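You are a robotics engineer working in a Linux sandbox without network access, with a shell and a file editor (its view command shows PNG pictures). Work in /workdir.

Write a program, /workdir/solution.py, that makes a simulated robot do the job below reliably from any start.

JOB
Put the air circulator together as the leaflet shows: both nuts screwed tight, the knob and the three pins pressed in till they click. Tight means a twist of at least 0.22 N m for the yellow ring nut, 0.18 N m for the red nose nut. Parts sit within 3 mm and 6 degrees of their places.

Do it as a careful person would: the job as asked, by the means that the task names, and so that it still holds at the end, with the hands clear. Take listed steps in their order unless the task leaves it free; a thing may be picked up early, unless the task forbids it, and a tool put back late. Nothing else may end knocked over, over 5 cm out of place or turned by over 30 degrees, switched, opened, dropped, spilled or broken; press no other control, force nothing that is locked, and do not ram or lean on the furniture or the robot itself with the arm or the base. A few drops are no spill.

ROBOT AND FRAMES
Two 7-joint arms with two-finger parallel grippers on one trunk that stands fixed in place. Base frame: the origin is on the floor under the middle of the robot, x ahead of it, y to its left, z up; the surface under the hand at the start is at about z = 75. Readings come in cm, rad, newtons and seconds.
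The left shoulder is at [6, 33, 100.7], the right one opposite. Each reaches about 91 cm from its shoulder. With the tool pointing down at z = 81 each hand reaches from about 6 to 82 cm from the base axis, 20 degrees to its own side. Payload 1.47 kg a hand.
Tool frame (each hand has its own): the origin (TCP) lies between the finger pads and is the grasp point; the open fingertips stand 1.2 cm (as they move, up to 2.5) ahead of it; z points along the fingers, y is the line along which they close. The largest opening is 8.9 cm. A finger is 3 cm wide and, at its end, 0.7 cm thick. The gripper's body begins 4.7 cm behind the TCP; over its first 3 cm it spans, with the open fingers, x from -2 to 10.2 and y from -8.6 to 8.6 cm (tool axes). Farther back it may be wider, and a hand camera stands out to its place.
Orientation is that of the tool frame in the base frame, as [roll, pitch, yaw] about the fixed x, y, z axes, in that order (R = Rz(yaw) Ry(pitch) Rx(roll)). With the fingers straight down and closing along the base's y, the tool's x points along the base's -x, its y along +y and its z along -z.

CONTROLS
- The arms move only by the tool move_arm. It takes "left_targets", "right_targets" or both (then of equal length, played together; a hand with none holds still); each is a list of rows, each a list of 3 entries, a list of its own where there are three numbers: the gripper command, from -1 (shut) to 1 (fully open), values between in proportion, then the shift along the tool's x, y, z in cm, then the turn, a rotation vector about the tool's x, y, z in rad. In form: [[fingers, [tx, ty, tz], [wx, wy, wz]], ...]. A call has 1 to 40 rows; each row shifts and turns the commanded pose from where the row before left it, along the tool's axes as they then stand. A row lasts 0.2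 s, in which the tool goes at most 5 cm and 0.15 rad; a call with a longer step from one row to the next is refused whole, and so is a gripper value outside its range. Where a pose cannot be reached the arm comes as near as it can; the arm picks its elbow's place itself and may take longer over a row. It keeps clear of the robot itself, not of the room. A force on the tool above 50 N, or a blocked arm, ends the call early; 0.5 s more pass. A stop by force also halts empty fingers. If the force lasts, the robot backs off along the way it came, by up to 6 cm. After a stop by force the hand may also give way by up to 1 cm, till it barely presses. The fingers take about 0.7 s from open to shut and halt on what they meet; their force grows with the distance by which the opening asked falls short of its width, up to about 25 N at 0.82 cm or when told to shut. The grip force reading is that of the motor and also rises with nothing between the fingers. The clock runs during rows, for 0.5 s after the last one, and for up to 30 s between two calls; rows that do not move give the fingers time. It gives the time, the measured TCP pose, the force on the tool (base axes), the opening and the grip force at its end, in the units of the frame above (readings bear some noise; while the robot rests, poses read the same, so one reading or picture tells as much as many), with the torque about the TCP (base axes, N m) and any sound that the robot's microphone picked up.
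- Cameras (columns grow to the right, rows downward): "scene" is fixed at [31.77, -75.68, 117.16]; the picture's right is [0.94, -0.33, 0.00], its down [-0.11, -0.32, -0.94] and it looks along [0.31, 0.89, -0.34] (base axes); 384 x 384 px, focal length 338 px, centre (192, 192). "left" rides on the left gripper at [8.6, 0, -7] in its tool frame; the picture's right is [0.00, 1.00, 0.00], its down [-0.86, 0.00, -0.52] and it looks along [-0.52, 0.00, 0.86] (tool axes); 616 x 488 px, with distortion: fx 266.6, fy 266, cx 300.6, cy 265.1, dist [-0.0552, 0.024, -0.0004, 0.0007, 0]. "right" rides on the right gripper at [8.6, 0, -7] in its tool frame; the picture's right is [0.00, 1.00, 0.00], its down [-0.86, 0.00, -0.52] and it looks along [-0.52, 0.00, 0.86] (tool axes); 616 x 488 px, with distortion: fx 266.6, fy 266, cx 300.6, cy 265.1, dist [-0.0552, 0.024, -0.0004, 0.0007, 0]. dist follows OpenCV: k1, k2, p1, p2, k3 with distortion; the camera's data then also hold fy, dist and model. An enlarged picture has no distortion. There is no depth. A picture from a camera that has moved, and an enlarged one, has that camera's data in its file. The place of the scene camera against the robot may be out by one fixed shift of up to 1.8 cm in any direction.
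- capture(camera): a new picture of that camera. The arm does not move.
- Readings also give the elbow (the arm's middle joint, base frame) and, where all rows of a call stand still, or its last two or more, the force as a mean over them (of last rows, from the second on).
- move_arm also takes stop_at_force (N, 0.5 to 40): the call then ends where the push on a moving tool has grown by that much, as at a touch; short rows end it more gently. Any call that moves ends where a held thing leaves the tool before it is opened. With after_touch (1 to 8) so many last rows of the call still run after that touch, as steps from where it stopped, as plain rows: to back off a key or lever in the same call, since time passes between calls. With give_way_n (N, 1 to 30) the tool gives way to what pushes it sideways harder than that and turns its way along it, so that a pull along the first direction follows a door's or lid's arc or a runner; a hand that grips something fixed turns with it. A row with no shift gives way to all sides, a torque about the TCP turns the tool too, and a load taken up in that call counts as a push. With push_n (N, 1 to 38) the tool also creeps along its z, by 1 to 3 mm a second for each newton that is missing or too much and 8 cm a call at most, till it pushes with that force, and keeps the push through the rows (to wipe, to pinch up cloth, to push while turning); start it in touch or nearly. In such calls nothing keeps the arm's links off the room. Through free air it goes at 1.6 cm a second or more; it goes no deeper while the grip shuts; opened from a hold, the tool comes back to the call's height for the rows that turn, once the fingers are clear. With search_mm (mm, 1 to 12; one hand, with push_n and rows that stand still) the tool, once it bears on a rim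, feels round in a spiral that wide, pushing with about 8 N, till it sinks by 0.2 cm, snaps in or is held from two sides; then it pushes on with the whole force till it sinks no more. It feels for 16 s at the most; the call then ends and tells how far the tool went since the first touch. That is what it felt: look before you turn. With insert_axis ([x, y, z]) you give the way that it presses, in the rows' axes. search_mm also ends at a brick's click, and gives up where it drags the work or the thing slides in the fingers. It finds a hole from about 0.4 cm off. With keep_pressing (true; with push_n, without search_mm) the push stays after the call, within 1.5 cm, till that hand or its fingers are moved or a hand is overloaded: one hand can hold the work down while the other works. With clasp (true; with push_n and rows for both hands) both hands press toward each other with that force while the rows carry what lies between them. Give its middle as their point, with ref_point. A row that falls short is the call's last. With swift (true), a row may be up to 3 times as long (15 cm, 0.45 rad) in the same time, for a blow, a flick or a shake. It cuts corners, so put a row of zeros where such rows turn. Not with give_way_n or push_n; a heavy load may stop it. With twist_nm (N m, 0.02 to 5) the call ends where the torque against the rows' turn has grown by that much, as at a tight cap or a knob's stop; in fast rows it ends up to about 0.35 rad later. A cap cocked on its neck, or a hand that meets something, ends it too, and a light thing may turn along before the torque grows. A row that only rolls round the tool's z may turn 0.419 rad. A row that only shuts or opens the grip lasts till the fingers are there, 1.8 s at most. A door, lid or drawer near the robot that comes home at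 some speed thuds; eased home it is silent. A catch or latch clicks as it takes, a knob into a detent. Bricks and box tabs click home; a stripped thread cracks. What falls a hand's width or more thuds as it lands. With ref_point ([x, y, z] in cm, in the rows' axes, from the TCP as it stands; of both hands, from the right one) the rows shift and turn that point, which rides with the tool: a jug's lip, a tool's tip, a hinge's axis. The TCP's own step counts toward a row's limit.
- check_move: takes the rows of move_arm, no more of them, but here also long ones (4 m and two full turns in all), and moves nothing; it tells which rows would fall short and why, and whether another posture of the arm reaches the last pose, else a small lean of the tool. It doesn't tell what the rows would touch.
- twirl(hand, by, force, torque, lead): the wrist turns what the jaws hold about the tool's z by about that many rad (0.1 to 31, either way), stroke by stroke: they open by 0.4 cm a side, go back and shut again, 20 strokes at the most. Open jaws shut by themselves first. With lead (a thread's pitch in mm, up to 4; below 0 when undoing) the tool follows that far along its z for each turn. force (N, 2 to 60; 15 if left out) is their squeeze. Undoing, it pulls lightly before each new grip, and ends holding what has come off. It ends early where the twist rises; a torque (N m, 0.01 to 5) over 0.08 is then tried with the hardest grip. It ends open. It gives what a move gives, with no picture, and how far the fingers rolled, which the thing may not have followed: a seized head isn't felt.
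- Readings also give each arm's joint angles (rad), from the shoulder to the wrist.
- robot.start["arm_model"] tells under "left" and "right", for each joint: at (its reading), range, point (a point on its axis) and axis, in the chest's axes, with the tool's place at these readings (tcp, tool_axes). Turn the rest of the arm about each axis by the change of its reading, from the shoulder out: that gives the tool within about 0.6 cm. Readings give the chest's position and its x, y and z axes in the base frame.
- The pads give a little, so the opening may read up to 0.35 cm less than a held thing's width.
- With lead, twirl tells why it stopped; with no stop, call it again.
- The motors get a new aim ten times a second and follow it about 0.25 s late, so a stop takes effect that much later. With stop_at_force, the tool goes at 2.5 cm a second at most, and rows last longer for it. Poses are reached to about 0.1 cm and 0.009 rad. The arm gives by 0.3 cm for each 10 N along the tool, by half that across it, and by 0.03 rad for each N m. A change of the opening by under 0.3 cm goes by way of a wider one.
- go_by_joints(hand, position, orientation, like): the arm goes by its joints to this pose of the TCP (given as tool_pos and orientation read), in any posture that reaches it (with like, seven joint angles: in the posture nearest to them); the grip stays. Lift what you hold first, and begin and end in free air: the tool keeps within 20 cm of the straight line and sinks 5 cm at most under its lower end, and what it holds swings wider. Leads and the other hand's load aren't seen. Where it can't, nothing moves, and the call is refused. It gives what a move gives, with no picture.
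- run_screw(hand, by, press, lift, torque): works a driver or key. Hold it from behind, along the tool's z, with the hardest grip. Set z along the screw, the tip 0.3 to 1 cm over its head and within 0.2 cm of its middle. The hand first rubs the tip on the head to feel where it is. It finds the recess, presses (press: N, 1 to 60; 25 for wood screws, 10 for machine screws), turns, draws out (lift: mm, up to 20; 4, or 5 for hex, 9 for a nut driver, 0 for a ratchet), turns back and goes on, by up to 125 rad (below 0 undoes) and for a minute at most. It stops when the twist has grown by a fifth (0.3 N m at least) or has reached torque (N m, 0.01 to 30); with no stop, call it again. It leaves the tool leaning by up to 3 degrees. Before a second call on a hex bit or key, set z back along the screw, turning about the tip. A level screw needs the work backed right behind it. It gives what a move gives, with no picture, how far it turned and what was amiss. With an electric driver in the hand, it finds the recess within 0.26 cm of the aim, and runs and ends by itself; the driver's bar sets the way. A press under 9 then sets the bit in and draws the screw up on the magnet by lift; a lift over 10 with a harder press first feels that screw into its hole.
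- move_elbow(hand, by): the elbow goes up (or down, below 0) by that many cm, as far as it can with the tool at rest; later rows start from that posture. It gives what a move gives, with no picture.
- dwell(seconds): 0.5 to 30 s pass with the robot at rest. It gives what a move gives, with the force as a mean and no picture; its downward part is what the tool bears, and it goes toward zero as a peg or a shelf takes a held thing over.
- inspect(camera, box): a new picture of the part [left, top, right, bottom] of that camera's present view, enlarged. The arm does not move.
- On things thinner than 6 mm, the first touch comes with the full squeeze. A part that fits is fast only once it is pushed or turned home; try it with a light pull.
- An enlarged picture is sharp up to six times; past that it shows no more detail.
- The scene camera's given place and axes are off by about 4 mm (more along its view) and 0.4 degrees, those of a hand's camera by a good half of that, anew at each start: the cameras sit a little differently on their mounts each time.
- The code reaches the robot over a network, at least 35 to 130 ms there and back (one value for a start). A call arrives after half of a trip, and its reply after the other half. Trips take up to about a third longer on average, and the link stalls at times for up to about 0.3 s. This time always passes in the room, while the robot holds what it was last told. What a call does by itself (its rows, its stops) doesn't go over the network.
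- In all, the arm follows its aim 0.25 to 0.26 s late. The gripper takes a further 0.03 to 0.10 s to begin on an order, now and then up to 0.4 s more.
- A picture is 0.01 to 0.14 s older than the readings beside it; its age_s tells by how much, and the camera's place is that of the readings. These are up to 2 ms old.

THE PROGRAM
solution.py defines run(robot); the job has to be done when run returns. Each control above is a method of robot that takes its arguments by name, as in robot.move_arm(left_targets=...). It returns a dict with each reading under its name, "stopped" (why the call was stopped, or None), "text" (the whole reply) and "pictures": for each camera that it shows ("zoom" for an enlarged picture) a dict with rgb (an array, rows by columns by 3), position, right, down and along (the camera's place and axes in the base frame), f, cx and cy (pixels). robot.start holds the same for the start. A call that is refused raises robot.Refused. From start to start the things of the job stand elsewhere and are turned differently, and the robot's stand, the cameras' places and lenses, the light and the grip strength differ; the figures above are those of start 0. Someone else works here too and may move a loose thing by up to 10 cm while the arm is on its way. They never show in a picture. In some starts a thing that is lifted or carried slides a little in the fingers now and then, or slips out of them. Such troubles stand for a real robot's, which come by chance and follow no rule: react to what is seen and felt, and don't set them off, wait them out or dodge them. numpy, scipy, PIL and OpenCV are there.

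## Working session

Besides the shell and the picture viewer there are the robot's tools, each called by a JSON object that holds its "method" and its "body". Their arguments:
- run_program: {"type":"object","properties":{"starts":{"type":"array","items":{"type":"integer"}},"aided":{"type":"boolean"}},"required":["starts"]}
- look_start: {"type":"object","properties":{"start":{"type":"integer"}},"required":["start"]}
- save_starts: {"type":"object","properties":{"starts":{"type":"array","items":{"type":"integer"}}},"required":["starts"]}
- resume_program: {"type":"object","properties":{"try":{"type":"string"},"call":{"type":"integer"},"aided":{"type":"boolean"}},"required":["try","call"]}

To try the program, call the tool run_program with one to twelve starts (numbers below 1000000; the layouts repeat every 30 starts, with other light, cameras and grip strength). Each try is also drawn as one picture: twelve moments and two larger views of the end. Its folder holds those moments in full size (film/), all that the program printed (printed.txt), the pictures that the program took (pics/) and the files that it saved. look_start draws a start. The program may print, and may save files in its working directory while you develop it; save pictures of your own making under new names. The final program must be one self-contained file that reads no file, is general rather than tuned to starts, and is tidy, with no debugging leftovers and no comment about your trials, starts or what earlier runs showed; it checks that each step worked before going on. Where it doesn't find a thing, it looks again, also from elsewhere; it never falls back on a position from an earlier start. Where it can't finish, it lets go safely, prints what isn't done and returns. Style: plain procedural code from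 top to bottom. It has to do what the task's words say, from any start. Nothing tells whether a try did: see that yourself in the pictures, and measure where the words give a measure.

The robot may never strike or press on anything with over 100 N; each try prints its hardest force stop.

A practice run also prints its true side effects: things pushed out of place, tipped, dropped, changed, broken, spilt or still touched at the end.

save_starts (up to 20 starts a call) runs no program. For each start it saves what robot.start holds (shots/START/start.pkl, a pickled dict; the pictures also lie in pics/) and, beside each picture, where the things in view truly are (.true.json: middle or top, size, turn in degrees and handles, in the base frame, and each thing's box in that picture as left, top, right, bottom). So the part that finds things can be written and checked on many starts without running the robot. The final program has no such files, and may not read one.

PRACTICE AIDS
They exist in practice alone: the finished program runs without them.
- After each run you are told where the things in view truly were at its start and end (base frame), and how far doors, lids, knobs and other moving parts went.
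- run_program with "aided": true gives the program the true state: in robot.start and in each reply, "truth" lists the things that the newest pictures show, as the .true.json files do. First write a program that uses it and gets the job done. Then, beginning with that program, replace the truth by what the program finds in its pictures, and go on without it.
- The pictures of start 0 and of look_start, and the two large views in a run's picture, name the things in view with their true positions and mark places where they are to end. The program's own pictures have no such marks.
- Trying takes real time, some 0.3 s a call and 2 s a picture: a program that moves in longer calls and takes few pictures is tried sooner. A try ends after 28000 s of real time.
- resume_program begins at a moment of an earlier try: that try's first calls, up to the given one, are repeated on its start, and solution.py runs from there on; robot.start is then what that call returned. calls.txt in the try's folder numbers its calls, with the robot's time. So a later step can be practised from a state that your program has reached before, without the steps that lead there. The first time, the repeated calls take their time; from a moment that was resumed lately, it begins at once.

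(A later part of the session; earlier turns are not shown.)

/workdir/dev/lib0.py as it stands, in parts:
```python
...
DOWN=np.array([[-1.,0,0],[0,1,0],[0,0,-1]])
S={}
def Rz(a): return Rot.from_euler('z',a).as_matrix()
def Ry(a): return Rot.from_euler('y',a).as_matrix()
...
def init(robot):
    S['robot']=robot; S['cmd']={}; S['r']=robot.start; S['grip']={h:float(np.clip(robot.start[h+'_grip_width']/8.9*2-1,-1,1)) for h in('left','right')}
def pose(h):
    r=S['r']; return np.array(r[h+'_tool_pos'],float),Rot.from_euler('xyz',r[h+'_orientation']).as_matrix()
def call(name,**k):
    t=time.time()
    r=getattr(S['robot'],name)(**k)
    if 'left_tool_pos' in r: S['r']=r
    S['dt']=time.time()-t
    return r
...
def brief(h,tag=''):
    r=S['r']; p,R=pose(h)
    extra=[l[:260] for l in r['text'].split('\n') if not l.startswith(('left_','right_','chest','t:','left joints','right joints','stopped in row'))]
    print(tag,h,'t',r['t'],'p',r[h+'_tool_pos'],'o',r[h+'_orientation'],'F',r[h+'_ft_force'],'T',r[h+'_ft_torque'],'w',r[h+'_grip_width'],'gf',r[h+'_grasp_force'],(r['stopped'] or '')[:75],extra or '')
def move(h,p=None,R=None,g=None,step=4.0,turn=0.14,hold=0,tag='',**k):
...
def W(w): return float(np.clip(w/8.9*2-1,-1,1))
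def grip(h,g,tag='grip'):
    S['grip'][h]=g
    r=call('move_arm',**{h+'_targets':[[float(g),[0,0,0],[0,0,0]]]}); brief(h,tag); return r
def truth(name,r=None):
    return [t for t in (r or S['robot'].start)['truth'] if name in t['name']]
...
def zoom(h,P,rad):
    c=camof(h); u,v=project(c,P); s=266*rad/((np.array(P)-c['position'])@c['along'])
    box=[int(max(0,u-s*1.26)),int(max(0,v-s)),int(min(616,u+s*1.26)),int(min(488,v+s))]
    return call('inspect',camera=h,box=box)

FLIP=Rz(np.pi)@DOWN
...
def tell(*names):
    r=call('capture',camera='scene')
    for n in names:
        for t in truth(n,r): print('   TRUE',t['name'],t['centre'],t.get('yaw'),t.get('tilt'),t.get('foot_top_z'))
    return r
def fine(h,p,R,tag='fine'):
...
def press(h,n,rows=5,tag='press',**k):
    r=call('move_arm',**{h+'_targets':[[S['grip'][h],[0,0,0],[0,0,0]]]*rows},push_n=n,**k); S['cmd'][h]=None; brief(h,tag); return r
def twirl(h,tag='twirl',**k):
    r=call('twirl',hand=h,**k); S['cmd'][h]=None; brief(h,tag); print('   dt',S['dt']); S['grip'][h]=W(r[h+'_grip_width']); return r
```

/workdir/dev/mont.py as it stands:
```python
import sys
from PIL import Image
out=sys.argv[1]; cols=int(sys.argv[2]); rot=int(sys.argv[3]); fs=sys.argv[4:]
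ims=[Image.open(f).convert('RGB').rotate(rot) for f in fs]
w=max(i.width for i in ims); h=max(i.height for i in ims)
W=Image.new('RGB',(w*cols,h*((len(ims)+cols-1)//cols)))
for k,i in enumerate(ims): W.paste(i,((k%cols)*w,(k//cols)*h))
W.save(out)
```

{"method": "run_program", "body": {"starts": [0,1,2,3,4,5], "aided": true}}

```text
start 0: the program ran to its end; ended at 32 s after 6 calls; force stops 0; side effects: none; picture: runs/010_start0/film.png
truly, at the start (base frame, cm): air circulator base middle [64.6, 11.0, 83.6], turned -90.0 degrees; white rear guard middle [72.3, 34.2, 78.2], turned -88.0 degrees; blue impeller middle [50.9, 34.2, 77.4], turned -71.0 degrees; black front guard middle [72.5, -19.0, 78.6], turned -90.0 degrees; grey speed knob middle [58.2, -13.4, 76.8], turned -72.0 degrees; yellow ring nut middle [47.8, 49.5, 76.6], turned -73.0 degrees; red nose nut middle [50.1, -18.0, 76.9], turned -70.0 degrees; orange push pin middle [48.8, -4.8, 77.2], turned 164.0 degrees; orange push pin middle [59.2, -30.7, 77.2], turned -127.0 degrees; orange push pin middle [57.5, -21.7, 77.2], turned -142.0 degrees; green work board middle [64.0, 11.0, 76.0], turned -90.0 degrees
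truly, at the end (base frame, cm): air circulator base middle [64.6, 11.0, 83.6], turned -90.0 degrees; white rear guard middle [72.3, 34.2, 78.2], turned -88.0 degrees; blue impeller middle [50.9, 34.2, 77.4], turned -71.0 degrees; black front guard middle [72.5, -19.0, 78.6], turned -90.0 degrees; grey speed knob middle [58.2, -13.4, 76.8], turned -72.0 degrees; yellow ring nut middle [47.8, 49.5, 76.6], turned -73.0 degrees; red nose nut middle [50.1, -18.0, 76.9], turned -70.0 degrees; orange push pin middle [48.8, -4.8, 77.2], turned 164.0 degrees; orange push pin middle [59.2, -30.7, 77.2], turned -127.0 degrees; orange push pin middle [57.5, -21.7, 77.2], turned -142.0 degrees; green work board middle [64.0, 11.0, 76.0], turned -90.0 degrees
1797896762.3608806
9.346577405929565 1797896771.707536
7.693942308425903 1797896779.401535
8.531646966934204 1797896787.9332168
1.7733891010284424
0.7159349918365479
1.509657859802246 (488, 616, 3)
0.2526824474334717 2

start 1: the program ran to its end; ended at 32 s after 6 calls; force stops 0; side effects: none; picture: runs/010_start1/film.png
truly, at the start (base frame, cm): air circulator base middle [64.6, 6.0, 83.6], turned -90.0 degrees; white rear guard middle [72.5, 36.0, 78.2], turned -90.0 degrees; blue impeller middle [55.8, 25.0, 77.4], turned -90.0 degrees; black front guard middle [69.2, -23.2, 78.6], turned -86.0 degrees; grey speed knob middle [49.6, -35.7, 76.8], turned 95.0 degrees; yellow ring nut middle [45.4, 39.2, 76.6], turned -124.0 degrees; red nose nut middle [61.6, -39.3, 76.4], turned 169.0 degrees; orange push pin middle [63.0, -7.9, 77.2], turned -137.0 degrees; orange push pin middle [50.0, -5.0, 77.2], turned 79.0 degrees; orange push pin middle [49.0, -9.3, 77.2], turned -54.0 degrees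; green work board middle [64.0, 6.0, 76.0], turned -90.0 degrees
truly, at the end (base frame, cm): air circulator base middle [64.6, 6.0, 83.6], turned -90.0 degrees; white rear guard middle [72.5, 36.0, 78.2], turned -90.0 degrees; blue impeller middle [55.8, 25.0, 77.4], turned -90.0 degrees; black front guard middle [69.2, -23.2, 78.6], turned -86.0 degrees; grey speed knob middle [49.6, -35.7, 76.8], turned 95.0 degrees; yellow ring nut middle [45.4, 39.2, 76.6], turned -124.0 degrees; red nose nut middle [61.6, -39.3, 76.4], turned 169.0 degrees; orange push pin middle [63.0, -7.9, 77.2], turned -137.0 degrees; orange push pin middle [50.0, -5.0, 77.2], turned 79.0 degrees; orange push pin middle [49.0, -9.3, 77.2], turned -54.0 degrees; green work board middle [64.0, 6.0, 76.0], turned -90.0 degrees
1797896721.4405963
9.64059853553772 1797896731.0812583
9.298900604248047 1797896740.380193
8.69687795639038 1797896749.0771127
1.858687400817871
0.6596198081970215
1.3106005191802979 (488, 616, 3)
0.2769346237182617 2

start 2: the program ran to its end; ended at 32 s after 6 calls; force stops 0; side effects: none; picture: runs/010_start2/film.png
truly, at the start (base frame, cm): air circulator base middle [69.6, 11.0, 83.6], turned -90.0 degrees; white rear guard middle [77.5, 41.0, 78.2], turned -90.0 degrees; blue impeller middle [60.8, 30.0, 77.4], turned -90.0 degrees; black front guard middle [76.6, -22.3, 78.6], turned 85.0 degrees; grey speed knob middle [52.3, -4.2, 76.8], turned -34.0 degrees; yellow ring nut middle [59.9, 43.2, 76.6], turned 6.0 degrees; red nose nut middle [62.6, -4.5, 76.9], turned 103.0 degrees; orange push pin middle [51.8, 1.3, 77.2], turned 11.0 degrees; orange push pin middle [51.4, 11.1, 77.2], turned -116.0 degrees; orange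 push pin middle [60.1, -30.9, 77.2], turned 37.0 degrees; green work board middle [69.0, 11.0, 76.0], turned -90.0 degrees
truly, at the end (base frame, cm): air circulator base middle [69.6, 11.0, 83.6], turned -90.0 degrees; white rear guard middle [77.5, 41.0, 78.2], turned -90.0 degrees; blue impeller middle [60.8, 30.0, 77.4], turned -90.0 degrees; black front guard middle [76.6, -22.3, 78.6], turned 85.0 degrees; grey speed knob middle [52.3, -4.2, 76.8], turned -34.0 degrees; yellow ring nut middle [59.9, 43.2, 76.6], turned 6.0 degrees; red nose nut middle [62.6, -4.5, 76.9], turned 103.0 degrees; orange push pin middle [51.8, 1.3, 77.2], turned 11.0 degrees; orange push pin middle [51.4, 11.1, 77.2], turned -116.0 degrees; orange push pin middle [60.1, -30.9, 77.2], turned 37.0 degrees; green work board middle [69.0, 11.0, 76.0], turned -90.0 degrees
1797896720.4536862
9.764256477355957 1797896730.2180045
9.152496814727783 1797896739.37055
9.012319803237915 1797896748.3829188
1.9319610595703125
0.6837844848632812
2.063040256500244 (488, 616, 3)
0.360032320022583 2

start 3: the program ran to its end; ended at 32 s after 6 calls; force stops 0; side effects: none; picture: runs/010_start3/film.png
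truly, at the start (base frame, cm): air circulator base middle [64.6, 1.0, 83.6], turned -90.0 degrees; white rear guard middle [72.5, 31.0, 78.2], turned -90.0 degrees; blue impeller middle [55.8, 20.0, 77.4], turned -90.0 degrees; black front guard middle [78.2, -36.1, 78.6], turned -107.0 degrees; grey speed knob middle [47.4, -1.9, 76.8], turned 144.0 degrees; yellow ring nut middle [50.4, 40.2, 76.6], turned 165.0 degrees; red nose nut middle [50.2, -21.4, 76.9], turned -122.0 degrees; orange push pin middle [61.2, -15.1, 77.2], turned 15.0 degrees; orange push pin middle [61.6, -41.2, 77.2], turned -156.0 degrees; orange push pin middle [51.3, -34.7, 77.2], turned -128.0 degrees
truly, at the end (base frame, cm): air circulator base middle [64.6, 1.0, 83.6], turned -90.0 degrees; white rear guard middle [72.5, 31.0, 78.2], turned -90.0 degrees; blue impeller middle [55.8, 20.0, 77.4], turned -90.0 degrees; black front guard middle [78.2, -36.1, 78.6], turned -107.0 degrees; grey speed knob middle [47.4, -1.9, 76.8], turned 144.0 degrees; yellow ring nut middle [50.4, 40.2, 76.6], turned 165.0 degrees; red nose nut middle [50.2, -21.4, 76.9], turned -122.0 degrees; orange push pin middle [61.2, -15.1, 77.2], turned 15.0 degrees; orange push pin middle [61.6, -41.2, 77.2], turned -156.0 degrees; orange push pin middle [51.3, -34.7, 77.2], turned -128.0 degrees
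1797896721.290027
10.456398248672485 1797896731.7464886
9.327720642089844 1797896741.0742426
8.903479814529419 1797896749.9777722
1.9704389572143555
0.7139358520507812
1.3945493698120117 (488, 616, 3)
0.2973151206970215 2

start 4: the program ran to its end; ended at 32 s after 6 calls; force stops 0; side effects: none; picture: runs/010_start4/film.png
truly, at the start (base frame, cm): air circulator base middle [69.6, 11.0, 83.6], turned -90.0 degrees; white rear guard middle [77.5, 41.0, 78.2], turned -90.0 degrees; blue impeller middle [60.8, 30.0, 77.4], turned -90.0 degrees; black front guard middle [80.2, -27.1, 78.6], turned 150.0 degrees; grey speed knob middle [54.0, -18.1, 76.8], turned 45.0 degrees; yellow ring nut middle [58.1, 50.7, 76.6], turned -78.0 degrees; red nose nut middle [50.8, -2.6, 76.9], turned 84.0 degrees; orange push pin middle [62.2, -34.0, 76.3], turned 66.0 degrees; orange push pin middle [62.6, -20.8, 77.2], turned -25.0 degrees; orange push pin middle [51.3, -8.4, 77.2], turned -110.0 degrees
truly, at the end (base frame, cm): air circulator base middle [69.6, 11.0, 83.6], turned -90.0 degrees; white rear guard middle [77.5, 41.0, 78.2], turned -90.0 degrees; blue impeller middle [60.8, 30.0, 77.4], turned -90.0 degrees; black front guard middle [80.2, -27.1, 78.6], turned 150.0 degrees; grey speed knob middle [54.0, -18.1, 76.8], turned 45.0 degrees; yellow ring nut middle [58.1, 50.7, 76.6], turned -78.0 degrees; red nose nut middle [50.8, -2.6, 76.9], turned 84.0 degrees; orange push pin middle [62.2, -34.0, 76.3], turned 66.0 degrees; orange push pin middle [62.6, -20.8, 77.2], turned -25.0 degrees; orange push pin middle [51.3, -8.4, 77.2], turned -110.0 degrees
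1797896764.8489017
7.55199122428894 1797896772.4009867
7.774384260177612 1797896780.1754224
9.142823457717896 1797896789.318301
1.7052788734436035
0.7309744358062744
2.137722969055176 (488, 616, 3)
0.3420379161834717 2

start 5: the program ran to its end; ended at 32 s after 6 calls; force stops 0; side effects: none; picture: runs/010_start5/film.png
truly, at the start (base frame, cm): air circulator base middle [69.6, 11.0, 83.6], turned -90.0 degrees; white rear guard middle [77.5, 41.0, 78.2], turned -90.0 degrees; blue impeller middle [56.5, 32.8, 77.4], turned 68.0 degrees; black front guard middle [78.5, -29.0, 78.6], turned -45.0 degrees; grey speed knob middle [51.6, -14.9, 76.8], turned -132.0 degrees; yellow ring nut middle [57.7, 47.4, 76.6], turned 32.0 degrees; red nose nut middle [63.3, -10.1, 76.9], turned 44.0 degrees; orange push pin middle [51.7, -31.1, 77.2], turned 129.0 degrees; orange push pin middle [57.8, -31.4, 77.2], turned 64.0 degrees; orange push pin middle [49.2, -22.3, 77.2], turned -119.0 degrees; green work board middle [69.0, 11.0, 76.0], turned -90.0 degrees
truly, at the end (base frame, cm): air circulator base middle [69.6, 11.0, 83.6], turned -90.0 degrees; white rear guard middle [77.5, 41.0, 78.2], turned -90.0 degrees; blue impeller middle [56.5, 32.8, 77.4], turned 68.0 degrees; black front guard middle [78.5, -29.0, 78.6], turned -45.0 degrees; grey speed knob middle [51.6, -14.9, 76.8], turned -132.0 degrees; yellow ring nut middle [57.7, 47.4, 76.6], turned 32.0 degrees; red nose nut middle [63.3, -10.1, 76.9], turned 44.0 degrees; orange push pin middle [51.7, -31.1, 77.2], turned 129.0 degrees; orange push pin middle [57.8, -31.4, 77.2], turned 64.0 degrees; orange push pin middle [49.2, -22.3, 77.2], turned -119.0 degrees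; green work board middle [69.0, 11.0, 76.0], turned -90.0 degrees
1797896722.4816911
9.531435251235962 1797896732.0131931
10.263829231262207 1797896742.2770555
9.453203201293945 1797896751.730289
1.7830228805541992
0.9007143974304199
1.9765019416809082 (488, 616, 3)
0.39441680908203125 2
```

```bash
cd /workdir; head -4 runs/01[0-5]*/printed.txt | grep -v '^$' | paste - - - - - | cut -c1-220
```

```text
==> runs/010_start0/printed.txt <==	1797896762.3608806	9.346577405929565 1797896771.707536	7.693942308425903 1797896779.401535	8.531646966934204 1797896787.9332168
==> runs/010_start1/printed.txt <==	1797896721.4405963	9.64059853553772 1797896731.0812583	9.298900604248047 1797896740.380193	8.69687795639038 1797896749.0771127
==> runs/010_start2/printed.txt <==	1797896720.4536862	9.764256477355957 1797896730.2180045	9.152496814727783 1797896739.37055	9.012319803237915 1797896748.3829188
==> runs/010_start3/printed.txt <==	1797896721.290027	10.456398248672485 1797896731.7464886	9.327720642089844 1797896741.0742426	8.903479814529419 1797896749.9777722
==> runs/010_start4/printed.txt <==	1797896764.8489017	7.55199122428894 1797896772.4009867	7.774384260177612 1797896780.1754224	9.142823457717896 1797896789.318301
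==> runs/010_start5/printed.txt <==	1797896722.4816911	9.531435251235962 1797896732.0131931	10.263829231262207 1797896742.2770555	9.453203201293945 1797896751.730289
```

```bash
cd /workdir; tail -1 runs/009_start0/calls.txt; cat > dev/t1.py <<'EOF'
def run(robot):
    init(robot)
    h='left'
    p,R=pose(h)
    move(h,[67,11,98],R,tag='up')
    move(h,[44,34.2,93],Rz(np.pi/2)@DOWN)
    move(h,[40,34.2,86],Ry(-0.7)@DOWN)
    zoom(h,[50.9,34.2,77.4],4)
    move(h,[44,34.2,93],Rz(np.pi/2)@DOWN)
    move(h,[50.9,34.2,88],FLIP,g=W(5.2))
    c=np.array([50.4,34.1])
    fine(h,[*c,82],FLIP)
    call('capture',camera=h)
    move(h,[*c,79],FLIP,step=0.3,stop_at_force=3,tag='touch')
    tell('impeller')
    p,R=pose(h)
    fine(h,[*c,p[2]+0.2],FLIP)
    grip(h,-1)
    tell('impeller')
    move(h,[*c,97],FLIP)
    fine(h,[66.9,11,96.5],FLIP)
    tell('impeller')
    zoom(h,[66.9,11,93],4)
    move(h,[66.9,11,90],FLIP,step=0.3,stop_at_force=4,tag='touch')
    tell('impeller')
    press(h,8,search_mm=4)
    tell('impeller','base')
    grip(h,W(5.2))
    move(h,[66.9,11,98],FLIP,tag='up')
    call('capture',camera=h)
    tell('impeller')
    move(h,[45,30,100],FLIP,tag='park')
    h='right'
    move(h,[50.1,-18,90],FLIP,g=W(4.5),tag='r')
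    fine(h,[50.1,-18,75.9+2.5+0.35],FLIP)
    grip(h,-1)
    move(h,[50.1,-18,85],FLIP)
    move(h,[47,15,85],FLIP)
    move(h,[47,15,79.3],FLIP)
    move(h,[47,15,78],FLIP,step=0.3,stop_at_force=3,tag='touch')
    grip(h,W(4.5))
    move(h,[47,15,88],FLIP)
    move(h,[42,-25,100],FLIP,tag='park')
    r=tell('nose')
    c=truth('nose',r)[0]['centre'][:2]
    h='left'
    move(h,[*c,90],FLIP,g=W(4.5))
    fine(h,[*c,75.9+2.5+0.35],FLIP)
    grip(h,-1)
    move(h,[*c,96],FLIP)
    fine(h,[66.9,11,95],FLIP)
    tell('nose')
    move(h,[66.9,11,92],FLIP,step=0.3,stop_at_force=4,tag='touch')
    tell('nose')
    press(h,6)
    tell('nose')
EOF
cat dev/lib0.py dev/t1.py > solution.py
```

```text
92 255.6 s capture
```

{"method": "resume_program", "body": {"try": "009_start0", "call": 92, "aided": true}}

```text
start 0: the program ran to its end; ended at 330 s after 55 calls; force stops 0; side effects: nose nut is still touched; picture: runs/011_start0/film.png
truly, at the start (base frame, cm): air circulator base middle [64.6, 11.0, 83.6], turned -90.0 degrees; white rear guard middle [72.3, 34.2, 78.2], turned -88.0 degrees; blue impeller middle [50.9, 34.2, 77.4], turned -71.0 degrees; black front guard middle [72.5, -19.0, 78.6], turned -90.0 degrees; grey speed knob middle [58.2, -13.4, 76.8], turned -72.0 degrees; yellow ring nut middle [47.8, 49.5, 76.6], turned -73.0 degrees; red nose nut middle [50.1, -18.0, 76.9], turned -70.0 degrees; orange push pin middle [48.8, -4.8, 77.2], turned 164.0 degrees; orange push pin middle [59.2, -30.7, 77.2], turned -127.0 degrees; orange push pin middle [57.5, -21.7, 77.2], turned -142.0 degrees; green work board middle [64.0, 11.0, 76.0], turned -90.0 degrees
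truly, at the end (base frame, cm): air circulator base middle [64.6, 11.1, 83.6], turned -90.0 degrees; white rear guard middle [68.0, 11.1, 87.2], turned -90.0 degrees; blue impeller middle [67.3, 11.2, 88.6], turned -68.0 degrees; black front guard middle [72.5, -19.0, 78.6], turned -90.0 degrees; grey speed knob middle [54.8, 11.1, 78.9], turned -72.0 degrees; yellow ring nut middle [67.0, 11.0, 85.9], turned -81.0 degrees; red nose nut middle [67.0, 11.0, 91.8], turned -67.0 degrees; orange push pin middle [48.8, -4.8, 77.2], turned 164.0 degrees; orange push pin middle [59.2, -30.7, 77.2], turned -127.0 degrees; orange push pin middle [57.5, -21.7, 77.2], turned -142.0 degrees; green work board middle [64.0, 11.0, 76.0], turned -90.0 degrees; air circulator leaflet middle [97.8, 0.3, 88.3], turned -92.0 degrees
truly, parts that move: base tier left door turns from 0 (shut) to 150 (open) degrees: 0 at the start, 0 to 0 on the way, 0 at the end; base tier door frame turns from 0 (shut) to 90 (open) degrees: 90 at the start, 90 to 90 on the way, 90 at the end; base tier right door turns from 0 (shut) to 150 (open) degrees: 0 at the start, 0 to 0 on the way, 0 at the end; base tier left side panel turns from 0 (shut) to 90 (open) degrees: 90 at the start, 90 to 90 on the way, 90 at the end
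 -18.04, 78.68] o [3.14, -0.007, 0.0] F [-0.1, -0.5, -0.2] T [-0.02, -0.01, 0.02] w 4.54 gf 0.1  
grip right t 303.7 p [50.07, -18.03, 78.68] o [3.14, -0.007, 0.0] F [0.3, 0.4, -0.1] T [-0.02, 0.0, -0.02] w 2.79 gf 25.0  
 right t 307.0 p [47.51, 10.44, 84.74] o [3.136, -0.002, -0.003] F [0.2, 0.3, -0.3] T [0.03, -0.02, -0.02] w 2.79 gf 24.9  ['right hand out of reach, approached as far as the arm can: row 8 (row 8: joint 1 at its end (1 is at the shoulder); short by 0.9 cm and 0.0 rad)']
 right t 307.8 p [47.48, 10.41, 84.61] o [3.136, -0.002, -0.002] F [-0.1, 0.7, -1.0] T [-0.03, -0.01, 0.0] w 2.79 gf 24.3  ['right hand out of reach, approached as far as the arm can: row 1 (row 1: joint 1 at its end (1 is at the shoulder); short by 3.6 cm and 0.0 rad)']
touch right t 309.3 p [47.66, 10.51, 84.24] o [3.138, -0.005, -0.01] F [0.4, -0.3, 0.4] T [0.03, -0.02, 0.05] w 2.79 gf 24.9  ['right hand out of reach, approached as far as the arm can: row 4 (row 4: joint 1 at its end (1 is at the shoulder); short by 0.3 cm and 0.0 rad)']
grip right t 310.3 p [47.65, 10.52, 84.26] o [3.14, -0.005, -0.01] F [0.8, 0.4, -0.3] T [0.02, 0.0, 0.0] w 4.47 gf 0.2  
 right t 311.2 p [47.65, 10.53, 84.37] o [3.14, -0.005, -0.01] F [0.0, -0.6, 0.2] T [0.04, 0.04, -0.05] w 4.47 gf 0.1  ['right hand out of reach, approached as far as the arm can: row 1 (row 1: joint 1 at its end (1 is at the shoulder); short by 3.0 cm and 0.017 rad)']
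park right t 314.0 p [41.62, -25.27, 99.81] o [-3.136, 0.0, -0.002] F [-0.3, -0.1, -0.3] T [0.01, 0.04, 0.01] w 4.47 gf 0.0  
   TRUE red nose nut [47.7, 10.5, 76.9] -68.0 0 [75.9, 77.8]
fine left t 319.4 p [47.69, 10.53, 78.74] o [-3.138, -0.002, -0.002] F [-3.8, -0.3, -2.8] T [0.04, -0.09, -0.04] w 4.56 gf 0.1  
grip left t 320.6 p [47.71, 10.58, 78.73] o [-3.141, 0.0, -0.004] F [-3.2, -2.4, -0.3] T [0.1, -0.08, -0.13] w 2.84 gf 24.8  
fine left t 326.1 p [66.89, 10.94, 94.95] o [3.14, 0.0, -0.007] F [0.4, -0.8, -0.3] T [0.01, 0.01, 0.0] w 2.81 gf 24.7  
   TRUE red nose nut [66.9, 10.9, 93.1] -67.0 1 [92.1, 94.1]
touch left t 328.0 p [67.06, 11.03, 93.69] o [3.138, -0.002, -0.007] F [0.1, 0.5, 0.8] T [-0.1, -0.04, 0.01] w 2.81 gf 24.6 stopped in row 6 (left hand): the force on the tool changed by as much as w 
   TRUE red nose nut [67.0, 11.0, 91.8] -67.0 0 [90.8, 92.8]
press left t 329.8 p [67.06, 11.03, 93.68] o [3.14, 0.0, -0.003] F [0.2, 0.6, 6.1] T [0.03, 0.01, 0.02] w 2.81 gf 25.4  
   TRUE red nose nut [67.0, 11.0, 91.8] -67.0 0 [90.8, 92.8]
```

```bash
cd /workdir; head -28 runs/011_start0/printed.txt | cut -c1-330; tail -1 runs/011_start0/calls.txt; python3 dev/mont.py pics/m.png 2 0 $(ls runs/011_start0/pics/*.png | grep -v scene| tail -4)
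```

```text
up left t 256.9 p [67.11, 11.08, 98.2] o [3.138, 0.005, -1.787] F [-0.1, 0.5, 0.5] T [0.03, -0.04, 0.01] w 6.4 gf 0.1  
fine left t 272.8 p [50.36, 34.06, 81.89] o [-3.137, 0.001, -0.007] F [0.4, 0.2, -0.3] T [-0.01, 0.01, -0.03] w 5.22 gf 0.1  
touch left t 275.4 p [50.53, 34.11, 79.71] o [-3.138, 0.001, -0.007] F [-0.6, -0.2, 1.4] T [-0.01, 0.0, 0.03] w 5.22 gf 0.1 stopped in row 9 (left hand): the force on the tool changed by as much as w 
   TRUE blue impeller [50.9, 34.2, 77.4] -71.0 0 [75.9, 78.9]
fine left t 277.8 p [50.38, 34.08, 79.91] o [-3.14, -0.007, 0.0] F [0.8, -0.5, -0.9] T [-0.04, -0.02, -0.04] w 5.22 gf 0.0  
grip left t 278.9 p [50.39, 34.09, 79.95] o [-3.14, -0.007, 0.002] F [-0.9, 0.0, -0.4] T [0.0, 0.01, 0.02] w 3.5 gf 24.5  
   TRUE blue impeller [50.8, 34.2, 77.4] -68.0 0 [75.9, 78.9]
fine left t 284.5 p [66.86, 11.05, 96.53] o [3.141, 0.005, 0.0] F [0.2, 0.3, -0.1] T [-0.02, -0.01, -0.02] w 3.5 gf 24.6  
   TRUE blue impeller [67.3, 11.2, 94.0] -68.0 1 [92.4, 95.6]
touch left t 287.6 p [66.95, 10.96, 94.01] o [3.141, 0.005, 0.0] F [-0.2, 0.9, 0.1] T [0.04, 0.04, 0.04] w 3.5 gf 24.9 stopped in row 11 (left hand): the force on the tool changed by as much as  
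   TRUE blue impeller [67.4, 11.1, 91.5] -68.0 1 [89.9, 93.1]
press left t 291.4 p [66.88, 10.95, 91.15] o [-3.141, -0.002, 0.002] F [-0.4, 0.6, -0.2] T [0.04, 0.01, -0.01] w 3.5 gf 24.7 stopped in row 5 (left hand): it sank and bears again, or is held from two  ['the left tool went since the first touch: [-0.03, 0.0, -2.81]']
   TRUE blue impeller [67.3, 11.1, 88.6] -68.0 0 [87.0, 90.2]
   TRUE air circulator base [64.6, 11.0, 83.6] -90.0 0 [75.9, 91.4]
grip left t 292.6 p [66.88, 10.95, 91.14] o [-3.141, -0.002, 0.002] F [-0.5, -0.1, 0.6] T [-0.02, -0.01, -0.01] w 5.16 gf 0.0  
up left t 293.8 p [66.98, 11.36, 98.07] o [-3.141, -0.004, 0.002] F [0.2, 0.8, 1.0] T [0.0, 0.0, 0.01] w 5.16 gf 0.0  
   TRUE blue impeller [67.3, 11.1, 88.6] -68.0 0 [87.1, 90.1]
park left t 296.4 p [44.99, 29.82, 100.32] o [-3.141, -0.004, 0.002] F [0.6, 0.4, 0.2] T [0.02, -0.03, 0.02] w 5.16 gf 0.1  
r right t 298.8 p [50.14, -18.06, 90.08] o [-3.139, 0.002, 0.0] F [0.5, -0.2, 0.0] T [-0.01, -0.02, 0.01] w 4.54 gf 0.0  
fine right t 302.4 p [50.07, -18.04, 78.68] o [3.14, -0.007, 0.0] F [-0.1, -0.5, -0.2] T [-0.02, -0.01, 0.02] w 4.54 gf 0.1  
grip right t 303.7 p [50.07, -18.03, 78.68] o [3.14, -0.007, 0.0] F [0.3, 0.4, -0.1] T [-0.02, 0.0, -0.02] w 2.79 gf 25.0  
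 right t 307.0 p [47.51, 10.44, 84.74] o [3.136, -0.002, -0.003] F [0.2, 0.3, -0.3] T [0.03, -0.02, -0.02] w 2.79 gf 24.9  ['right hand out of reach, approached as far as the arm can: row 8 (row 8: joint 1 at its end (1 is at the shoulder); short by 0.9 cm and 0.0 rad)']
 right t 307.8 p [47.48, 10.41, 84.61] o [3.136, -0.002, -0.002] F [-0.1, 0.7, -1.0] T [-0.03, -0.01, 0.0] w 2.79 gf 24.3  ['right hand out of reach, approached as far as the arm can: row 1 (row 1: joint 1 at its end (1 is at the shoulder); short by 3.6 cm and 0.0 rad)']
touch right t 309.3 p [47.66, 10.51, 84.24] o [3.138, -0.005, -0.01] F [0.4, -0.3, 0.4] T [0.03, -0.02, 0.05] w 2.79 gf 24.9  ['right hand out of reach, approached as far as the arm can: row 4 (row 4: joint 1 at its end (1 is at the shoulder); short by 0.3 cm and 0.0 rad)']
grip right t 310.3 p [47.65, 10.52, 84.26] o [3.14, -0.005, -0.01] F [0.8, 0.4, -0.3] T [0.02, 0.0, 0.0] w 4.47 gf 0.2  
 right t 311.2 p [47.65, 10.53, 84.37] o [3.14, -0.005, -0.01] F [0.0, -0.6, 0.2] T [0.04, 0.04, -0.05] w 4.47 gf 0.1  ['right hand out of reach, approached as far as the arm can: row 1 (row 1: joint 1 at its end (1 is at the shoulder); short by 3.0 cm and 0.017 rad)']
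park right t 314.0 p [41.62, -25.27, 99.81] o [-3.136, 0.0, -0.002] F [-0.3, -0.1, -0.3] T [0.01, 0.04, 0.01] w 4.47 gf 0.0  
   TRUE red nose nut [47.7, 10.5, 76.9] -68.0 0 [75.9, 77.8]
147 329.9 s capture
```

View /workdir/pics/m.png

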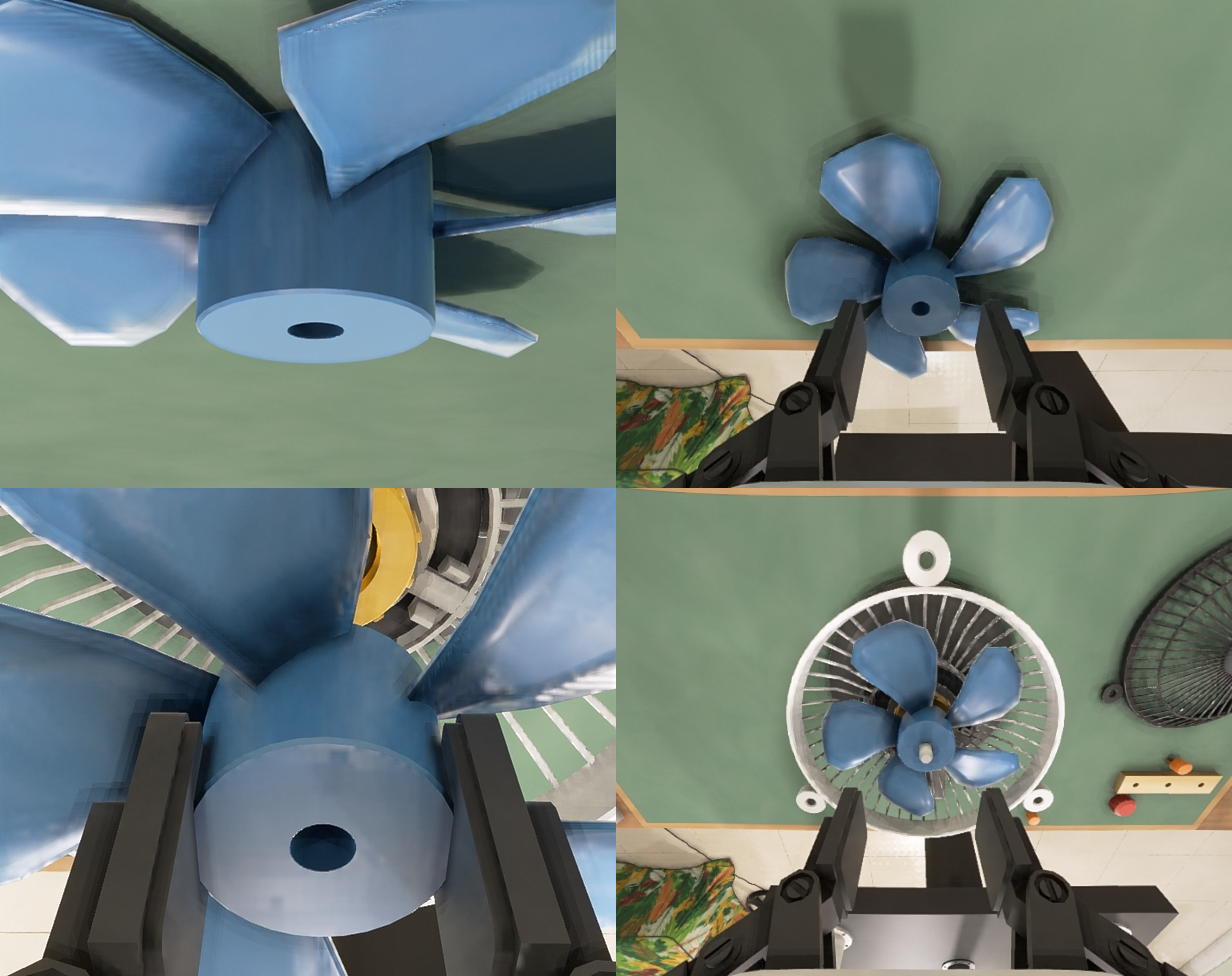

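```bash
cd /workdir; cat > dev/t1.py <<'EOF'
def run(robot):
    init(robot)
    h='left'; S['grip'][h]=-1
    print(S['r']['left_joint angles'],S['r']['right_joint angles'])
    def rows(g,a,dz=0):
        n=int(np.ceil(abs(a)/0.418)); return [[g,[0,0,dz/n],[0,0,a/n]]]*n
    def still(g,n=1): return [[g,[0,0,0],[0,0,0]]]*n
    gs,go=W(2.45),W(3.7)
    j=S['r']['left_joint angles'][6]
    call('move_arm',left_targets=rows(gs,2.5,0.05)+still(gs,2),twist_nm=0.15); brief(h,'s0'); print(S['dt'],S['r']['left_joint angles'])
    tell('nose')
    for i in range(9):
        call('move_arm',left_targets=still(go)+rows(go,-5.4)+still(go,1)+still(gs)); brief(h,'back'); print(S['dt'],S['r']['left_joint angles'])
        r=call('move_arm',left_targets=rows(gs,5.4,0.107),twist_nm=0.15); brief(h,'fwd'); print(S['dt'],S['r']['left_joint angles'])
        tell('nose')
        if r['stopped']: break
    tell('nose','base','impeller')
EOF
cat dev/lib0.py dev/t1.py > solution.py
```

```text
(no output)
```

{"method": "resume_program", "body": {"try": "011_start0", "call": 147, "aided": true}}

```text
start 0: the program ran to its end; ended at 411 s after 30 calls; force stops 1, the hardest at 50 N; side effects: fan wheel is still touched; picture: runs/012_start0/film.png
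truly, at the start (base frame, cm): air circulator base middle [64.6, 11.0, 83.6], turned -90.0 degrees; white rear guard middle [72.3, 34.2, 78.2], turned -88.0 degrees; blue impeller middle [50.9, 34.2, 77.4], turned -71.0 degrees; black front guard middle [72.5, -19.0, 78.6], turned -90.0 degrees; grey speed knob middle [58.2, -13.4, 76.8], turned -72.0 degrees; yellow ring nut middle [47.8, 49.5, 76.6], turned -73.0 degrees; red nose nut middle [50.1, -18.0, 76.9], turned -70.0 degrees; orange push pin middle [48.8, -4.8, 77.2], turned 164.0 degrees; orange push pin middle [59.2, -30.7, 77.2], turned -127.0 degrees; orange push pin middle [57.5, -21.7, 77.2], turned -142.0 degrees; green work board middle [64.0, 11.0, 76.0], turned -90.0 degrees
truly, at the end (base frame, cm): air circulator base middle [64.6, 11.0, 83.6], turned -90.0 degrees; white rear guard middle [68.0, 11.0, 87.2], turned -89.0 degrees; blue impeller middle [67.3, 10.9, 88.6], turned -103.0 degrees; black front guard middle [72.5, -19.0, 78.6], turned -90.0 degrees; grey speed knob middle [54.9, 11.0, 78.8], turned -71.0 degrees; yellow ring nut middle [67.0, 11.0, 85.9], turned -81.0 degrees; orange push pin middle [48.8, -4.8, 77.2], turned 164.0 degrees; orange push pin middle [59.2, -30.7, 77.2], turned -127.0 degrees; orange push pin middle [57.5, -21.7, 77.2], turned -142.0 degrees; green work board middle [64.0, 11.0, 76.0], turned -90.0 degrees; air circulator leaflet middle [97.8, 0.3, 88.3], turned -92.0 degrees
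truly, parts that move: base tier left door turns from 0 (shut) to 150 (open) degrees: 0 at the start, 0 to 0 on the way, 0 at the end; base tier door frame turns from 0 (shut) to 90 (open) degrees: 90 at the start, 90 to 90 on the way, 90 at the end; base tier right door turns from 0 (shut) to 150 (open) degrees: 0 at the start, 0 to 0 on the way, 0 at the end; base tier left side panel turns from 0 (shut) to 90 (open) degrees: 90 at the start, 90 to 90 on the way, 90 at the end
0.02, -0.02] w 2.46 gf 0.1  ['stops so far: 1, the hardest at 50 N']
7.852358341217041 [0.106, 0.609, 0.347, 1.351, -0.222, 1.182, -2.032]
   TRUE red nose nut [61.2, 9.0, 87.4] 166.0 161 [85.8, 89.0]
back left t 381.6 p [65.82, 11.2, 92.8] o [3.136, 0.033, 2.902] F [0.0, 0.5, -0.4] T [-0.02, 0.0, 0.02] w 2.46 gf 0.2  ['stops so far: 1, the hardest at 50 N']
6.57189416885376 [0.728, 0.644, -0.541, 1.347, 0.33, 1.206, 3.072]
fwd left t 385.4 p [65.88, 11.04, 92.6] o [-3.112, 0.024, -2.501] F [0.6, -0.4, 0.2] T [-0.01, -0.02, 0.03] w 2.46 gf 0.0  ['stops so far: 1, the hardest at 50 N']
9.062913179397583 [0.091, 0.613, 0.372, 1.354, -0.234, 1.178, -2.021]
   TRUE red nose nut [61.2, 9.0, 87.4] 165.0 162 [85.8, 88.9]
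back left t 390.1 p [65.84, 11.15, 92.7] o [-3.141, 0.035, 2.904] F [-0.5, 0.4, 0.7] T [-0.01, -0.03, -0.01] w 2.46 gf 0.2  ['stops so far: 1, the hardest at 50 N']
6.470263719558716 [0.747, 0.653, -0.569, 1.347, 0.358, 1.206, 3.06]
fwd left t 393.4 p [65.88, 11.09, 92.56] o [-3.11, 0.024, -2.501] F [-0.4, -0.1, 1.9] T [-0.04, -0.07, 0.01] w 2.46 gf 0.4  ['stops so far: 1, the hardest at 50 N']
9.145703792572021 [0.08, 0.613, 0.382, 1.36, -0.241, 1.173, -2.018]
   TRUE red nose nut [60.9, 10.0, 87.4] 162.0 161 [85.9, 89.0]
back left t 398.1 p [65.97, 11.14, 92.59] o [-3.14, 0.04, 2.902] F [-0.9, -0.8, 2.8] T [-0.01, 0.02, 0.01] w 2.5 gf 0.3  ['stops so far: 1, the hardest at 50 N']
11.547001600265503 [0.738, 0.653, -0.559, 1.349, 0.353, 1.199, 3.06]
fwd left t 401.7 p [66.02, 11.18, 92.56] o [-3.114, 0.026, -2.504] F [1.3, 0.3, 3.4] T [-0.04, -0.1, 0.05] w 2.5 gf 1.1  ['stops so far: 1, the hardest at 50 N']
12.297234058380127 [0.105, 0.614, 0.349, 1.349, -0.223, 1.178, -2.032]
   TRUE red nose nut [63.5, 12.6, 86.2] 112.0 167 [84.8, 87.6]
back left t 406.8 p [65.94, 11.2, 92.6] o [3.14, 0.038, 2.901] F [0.0, 0.7, 4.3] T [0.04, -0.04, 0.03] w 2.49 gf 1.3  ['stops so far: 1, the hardest at 50 N']
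16.313457250595093 [0.73, 0.648, -0.543, 1.351, 0.339, 1.196, 3.065]
fwd left t 410.8 p [65.96, 11.06, 92.55] o [-3.11, 0.023, -2.503] F [1.5, 2.1, 5.5] T [-0.01, -0.13, -0.02] w 2.49 gf 0.6  ['stops so far: 1, the hardest at 50 N']
15.055498838424683 [0.086, 0.616, 0.375, 1.353, -0.236, 1.178, -2.023]
   TRUE red nose nut [64.8, 14.0, 86.4] 109.0 175 [85.3, 87.6]
   TRUE red nose nut [64.8, 14.0, 86.4] 109.0 175 [85.3, 87.6]
   TRUE air circulator base [64.6, 11.0, 83.6] -90.0 0 [75.9, 91.4]
   TRUE blue impeller [67.3, 10.9, 88.6] -103.0 2 [86.9, 90.3]
```

```bash
cd /workdir; head -24 runs/012_start0/printed.txt | cut -c1-330; tail -1 runs/012_start0/calls.txt
```

```text
[0.202, 0.581, 0.211, 1.34, -0.129, 1.189, 0.426] [1.969, -1.428, -0.949, 2.204, -1.058, 1.957, 1.182]
s0 left t 335.3 p [65.93, 11.15, 93.64] o [-3.108, 0.021, -2.496] F [-1.6, 0.2, 4.4] T [0.04, -0.04, 0.01] w 2.84 gf 9.0  ['stops so far: 1, the hardest at 50 N']
8.624138593673706 [-0.072, 0.66, 0.618, 1.328, -0.389, 1.232, -1.937]
   TRUE red nose nut [66.0, 11.1, 92.3] 150.0 6 [91.1, 93.5]
back left t 340.8 p [65.85, 11.1, 93.33] o [-3.14, 0.033, 2.897] F [0.0, 0.1, 0.1] T [0.01, 0.05, 0.03] w 2.46 gf 0.0  ['stops so far: 1, the hardest at 50 N']
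9.265602111816406 [0.742, 0.651, -0.569, 1.332, 0.356, 1.227, 3.056]
fwd left t 344.1 p [65.95, 11.17, 93.33] o [-3.114, 0.024, -2.505] F [-1.0, 0.2, 0.6] T [0.0, 0.03, -0.03] w 2.46 gf 0.0  ['stops so far: 1, the hardest at 50 N']
6.332577466964722 [0.089, 0.609, 0.374, 1.34, -0.234, 1.196, -2.026]
   TRUE red nose nut [61.2, 8.9, 87.5] 165.0 161 [86.0, 89.0]
back left t 348.7 p [65.79, 11.07, 93.28] o [-3.14, 0.038, 2.902] F [-0.2, 0.2, 0.2] T [0.0, -0.01, -0.03] w 2.46 gf 0.0  ['stops so far: 1, the hardest at 50 N']
5.99151873588562 [0.737, 0.641, -0.555, 1.346, 0.344, 1.21, 3.067]
fwd left t 352.7 p [65.96, 11.16, 93.24] o [-3.112, 0.021, -2.496] F [0.2, 0.3, 0.2] T [-0.01, -0.01, -0.01] w 2.46 gf 0.0  ['stops so far: 1, the hardest at 50 N']
9.402188301086426 [0.106, 0.607, 0.346, 1.34, -0.213, 1.194, -2.03]
   TRUE red nose nut [61.2, 8.9, 87.5] 166.0 161 [85.9, 89.0]
back left t 357.3 p [65.94, 11.14, 93.23] o [-3.141, 0.035, 2.901] F [0.1, 0.1, 0.1] T [0.01, 0.01, -0.05] w 2.46 gf 0.0  ['stops so far: 1, the hardest at 50 N']
5.6938371658325195 [0.723, 0.644, -0.538, 1.333, 0.332, 1.216, 3.072]
fwd left t 360.6 p [65.87, 11.23, 93.02] o [-3.112, 0.025, -2.501] F [-0.8, 0.1, -0.1] T [-0.05, -0.01, -0.03] w 2.47 gf 0.1  ['stops so far: 1, the hardest at 50 N']
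7.209185361862183 [0.089, 0.606, 0.368, 1.354, -0.229, 1.183, -2.025]
   TRUE red nose nut [61.2, 8.9, 87.4] 166.0 160 [85.9, 89.0]
back left t 365.4 p [65.89, 11.23, 93.13] o [3.14, 0.035, 2.901] F [0.4, -0.3, -0.8] T [0.0, -0.02, -0.01] w 2.43 gf 0.0  ['stops so far: 1, the hardest at 50 N']
6.300503492355347 [0.74, 0.651, -0.565, 1.337, 0.349, 1.218, 3.06]
fwd left t 369.0 p [65.84, 11.25, 92.92] o [-3.112, 0.023, -2.503] F [-0.1, -0.1, -1.2] T [-0.07, 0.03, 0.0] w 2.5 gf 0.2  ['stops so far: 1, the hardest at 50 N']
9.355275869369507 [0.079, 0.611, 0.384, 1.351, -0.237, 1.187, -2.023]
   TRUE red nose nut [61.2, 9.0, 87.4] 166.0 160 [85.8, 89.0]
177 411.1 s capture
```

```bash
cd /workdir; cat > dev/t1.py <<'EOF'
def run(robot):
    init(robot)
    h='left'; S['grip'][h]=-1
    r=twirl(h,by=6.28,force=15,lead=1.25); print(S['r']['left_joint angles'])
    tell('nose')
    r=twirl(h,by=6.28,force=15,lead=1.25); print(S['r']['left_joint angles'])
    tell('nose','base')
EOF
cat dev/lib0.py dev/t1.py > solution.py
```

```text
(no output)
```

{"method": "resume_program", "body": {"try": "011_start0", "call": 147, "aided": true}}

```text
start 0: the program ran to its end; ended at 416 s after 4 calls; force stops 0; side effects: none; picture: runs/013_start0/film.png
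truly, at the start (base frame, cm): air circulator base middle [64.6, 11.0, 83.6], turned -90.0 degrees; white rear guard middle [72.3, 34.2, 78.2], turned -88.0 degrees; blue impeller middle [50.9, 34.2, 77.4], turned -71.0 degrees; black front guard middle [72.5, -19.0, 78.6], turned -90.0 degrees; grey speed knob middle [58.2, -13.4, 76.8], turned -72.0 degrees; yellow ring nut middle [47.8, 49.5, 76.6], turned -73.0 degrees; red nose nut middle [50.1, -18.0, 76.9], turned -70.0 degrees; orange push pin middle [48.8, -4.8, 77.2], turned 164.0 degrees; orange push pin middle [59.2, -30.7, 77.2], turned -127.0 degrees; orange push pin middle [57.5, -21.7, 77.2], turned -142.0 degrees; green work board middle [64.0, 11.0, 76.0], turned -90.0 degrees
truly, at the end (base frame, cm): air circulator base middle [64.6, 11.0, 83.6], turned -90.0 degrees; white rear guard middle [68.0, 11.0, 87.2], turned -89.0 degrees; blue impeller middle [67.3, 11.0, 88.6], turned -69.0 degrees; black front guard middle [72.5, -19.0, 78.6], turned -90.0 degrees; grey speed knob middle [54.9, 11.0, 78.8], turned -71.0 degrees; yellow ring nut middle [67.0, 11.0, 85.9], turned -81.0 degrees; red nose nut middle [63.7, 16.0, 87.5], turned -92.0 degrees; orange push pin middle [48.8, -4.8, 77.2], turned 164.0 degrees; orange push pin middle [59.2, -30.7, 77.2], turned -127.0 degrees; orange push pin middle [57.5, -21.7, 77.2], turned -142.0 degrees; green work board middle [64.0, 11.0, 76.0], turned -90.0 degrees; air circulator leaflet middle [97.8, 0.3, 88.3], turned -92.0 degrees
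twirl left t 352.9 p [66.08, 11.28, 93.46] o [-3.131, -0.032, -0.347] F [0.1, 0.4, -0.5] T [0.07, -0.05, 0.11] w 0.78 gf 24.6 the grip shut on nothing ['stops so far: 1, the hardest at 50 N', 'fingers rolled: 3.491', 'strokes: 2', 'stopped: the grip shut on nothing']
   dt 55.62581014633179
[0.199, 0.599, 0.216, 1.323, -0.143, 1.203, 0.079]
   TRUE red nose nut [63.7, 16.0, 87.5] -92.0 28 [85.8, 89.2]
twirl left t 415.7 p [66.9, 11.0, 93.43] o [-3.137, -0.021, -0.454] F [0.1, 0.1, 0.4] T [0.05, 0.03, 0.03] w 1.44 gf 0.0 it turns too hard, or the strokes slip, at about 0.08 N m ['stops so far: 1, the hardest at 50 N', 'fingers rolled: 5.62', 'strokes: 8', 'stopped: it turns too hard, or the strokes slip, at about 0.08 N m']
   dt 146.40841245651245
[0.243, 0.642, 0.159, 1.248, -0.103, 1.237, -0.054]
   TRUE red nose nut [63.7, 16.0, 87.5] -92.0 29 [85.8, 89.1]
   TRUE air circulator base [64.6, 11.0, 83.6] -90.0 0 [75.9, 91.4]
```

```bash
cd /workdir; cat > dev/t1.py <<'EOF'
def run(robot):
    init(robot)
    h='left'; S['grip'][h]=-1
    zoom(h,[67,11,91.5],3)
    for i in range(8):
        r=call('move_arm',left_targets=[[-1,[0,0,0],[0,0,0.15]]]*2+[[-1,[0,0,0],[0,0,0]]]*2); brief(h,'s')
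        tell('nose')
        if r['stopped'] or np.linalg.norm(r['left_ft_force'])>22: break
    call('capture',camera=h)
EOF
cat dev/lib0.py dev/t1.py > solution.py
```

```text
(no output)
```

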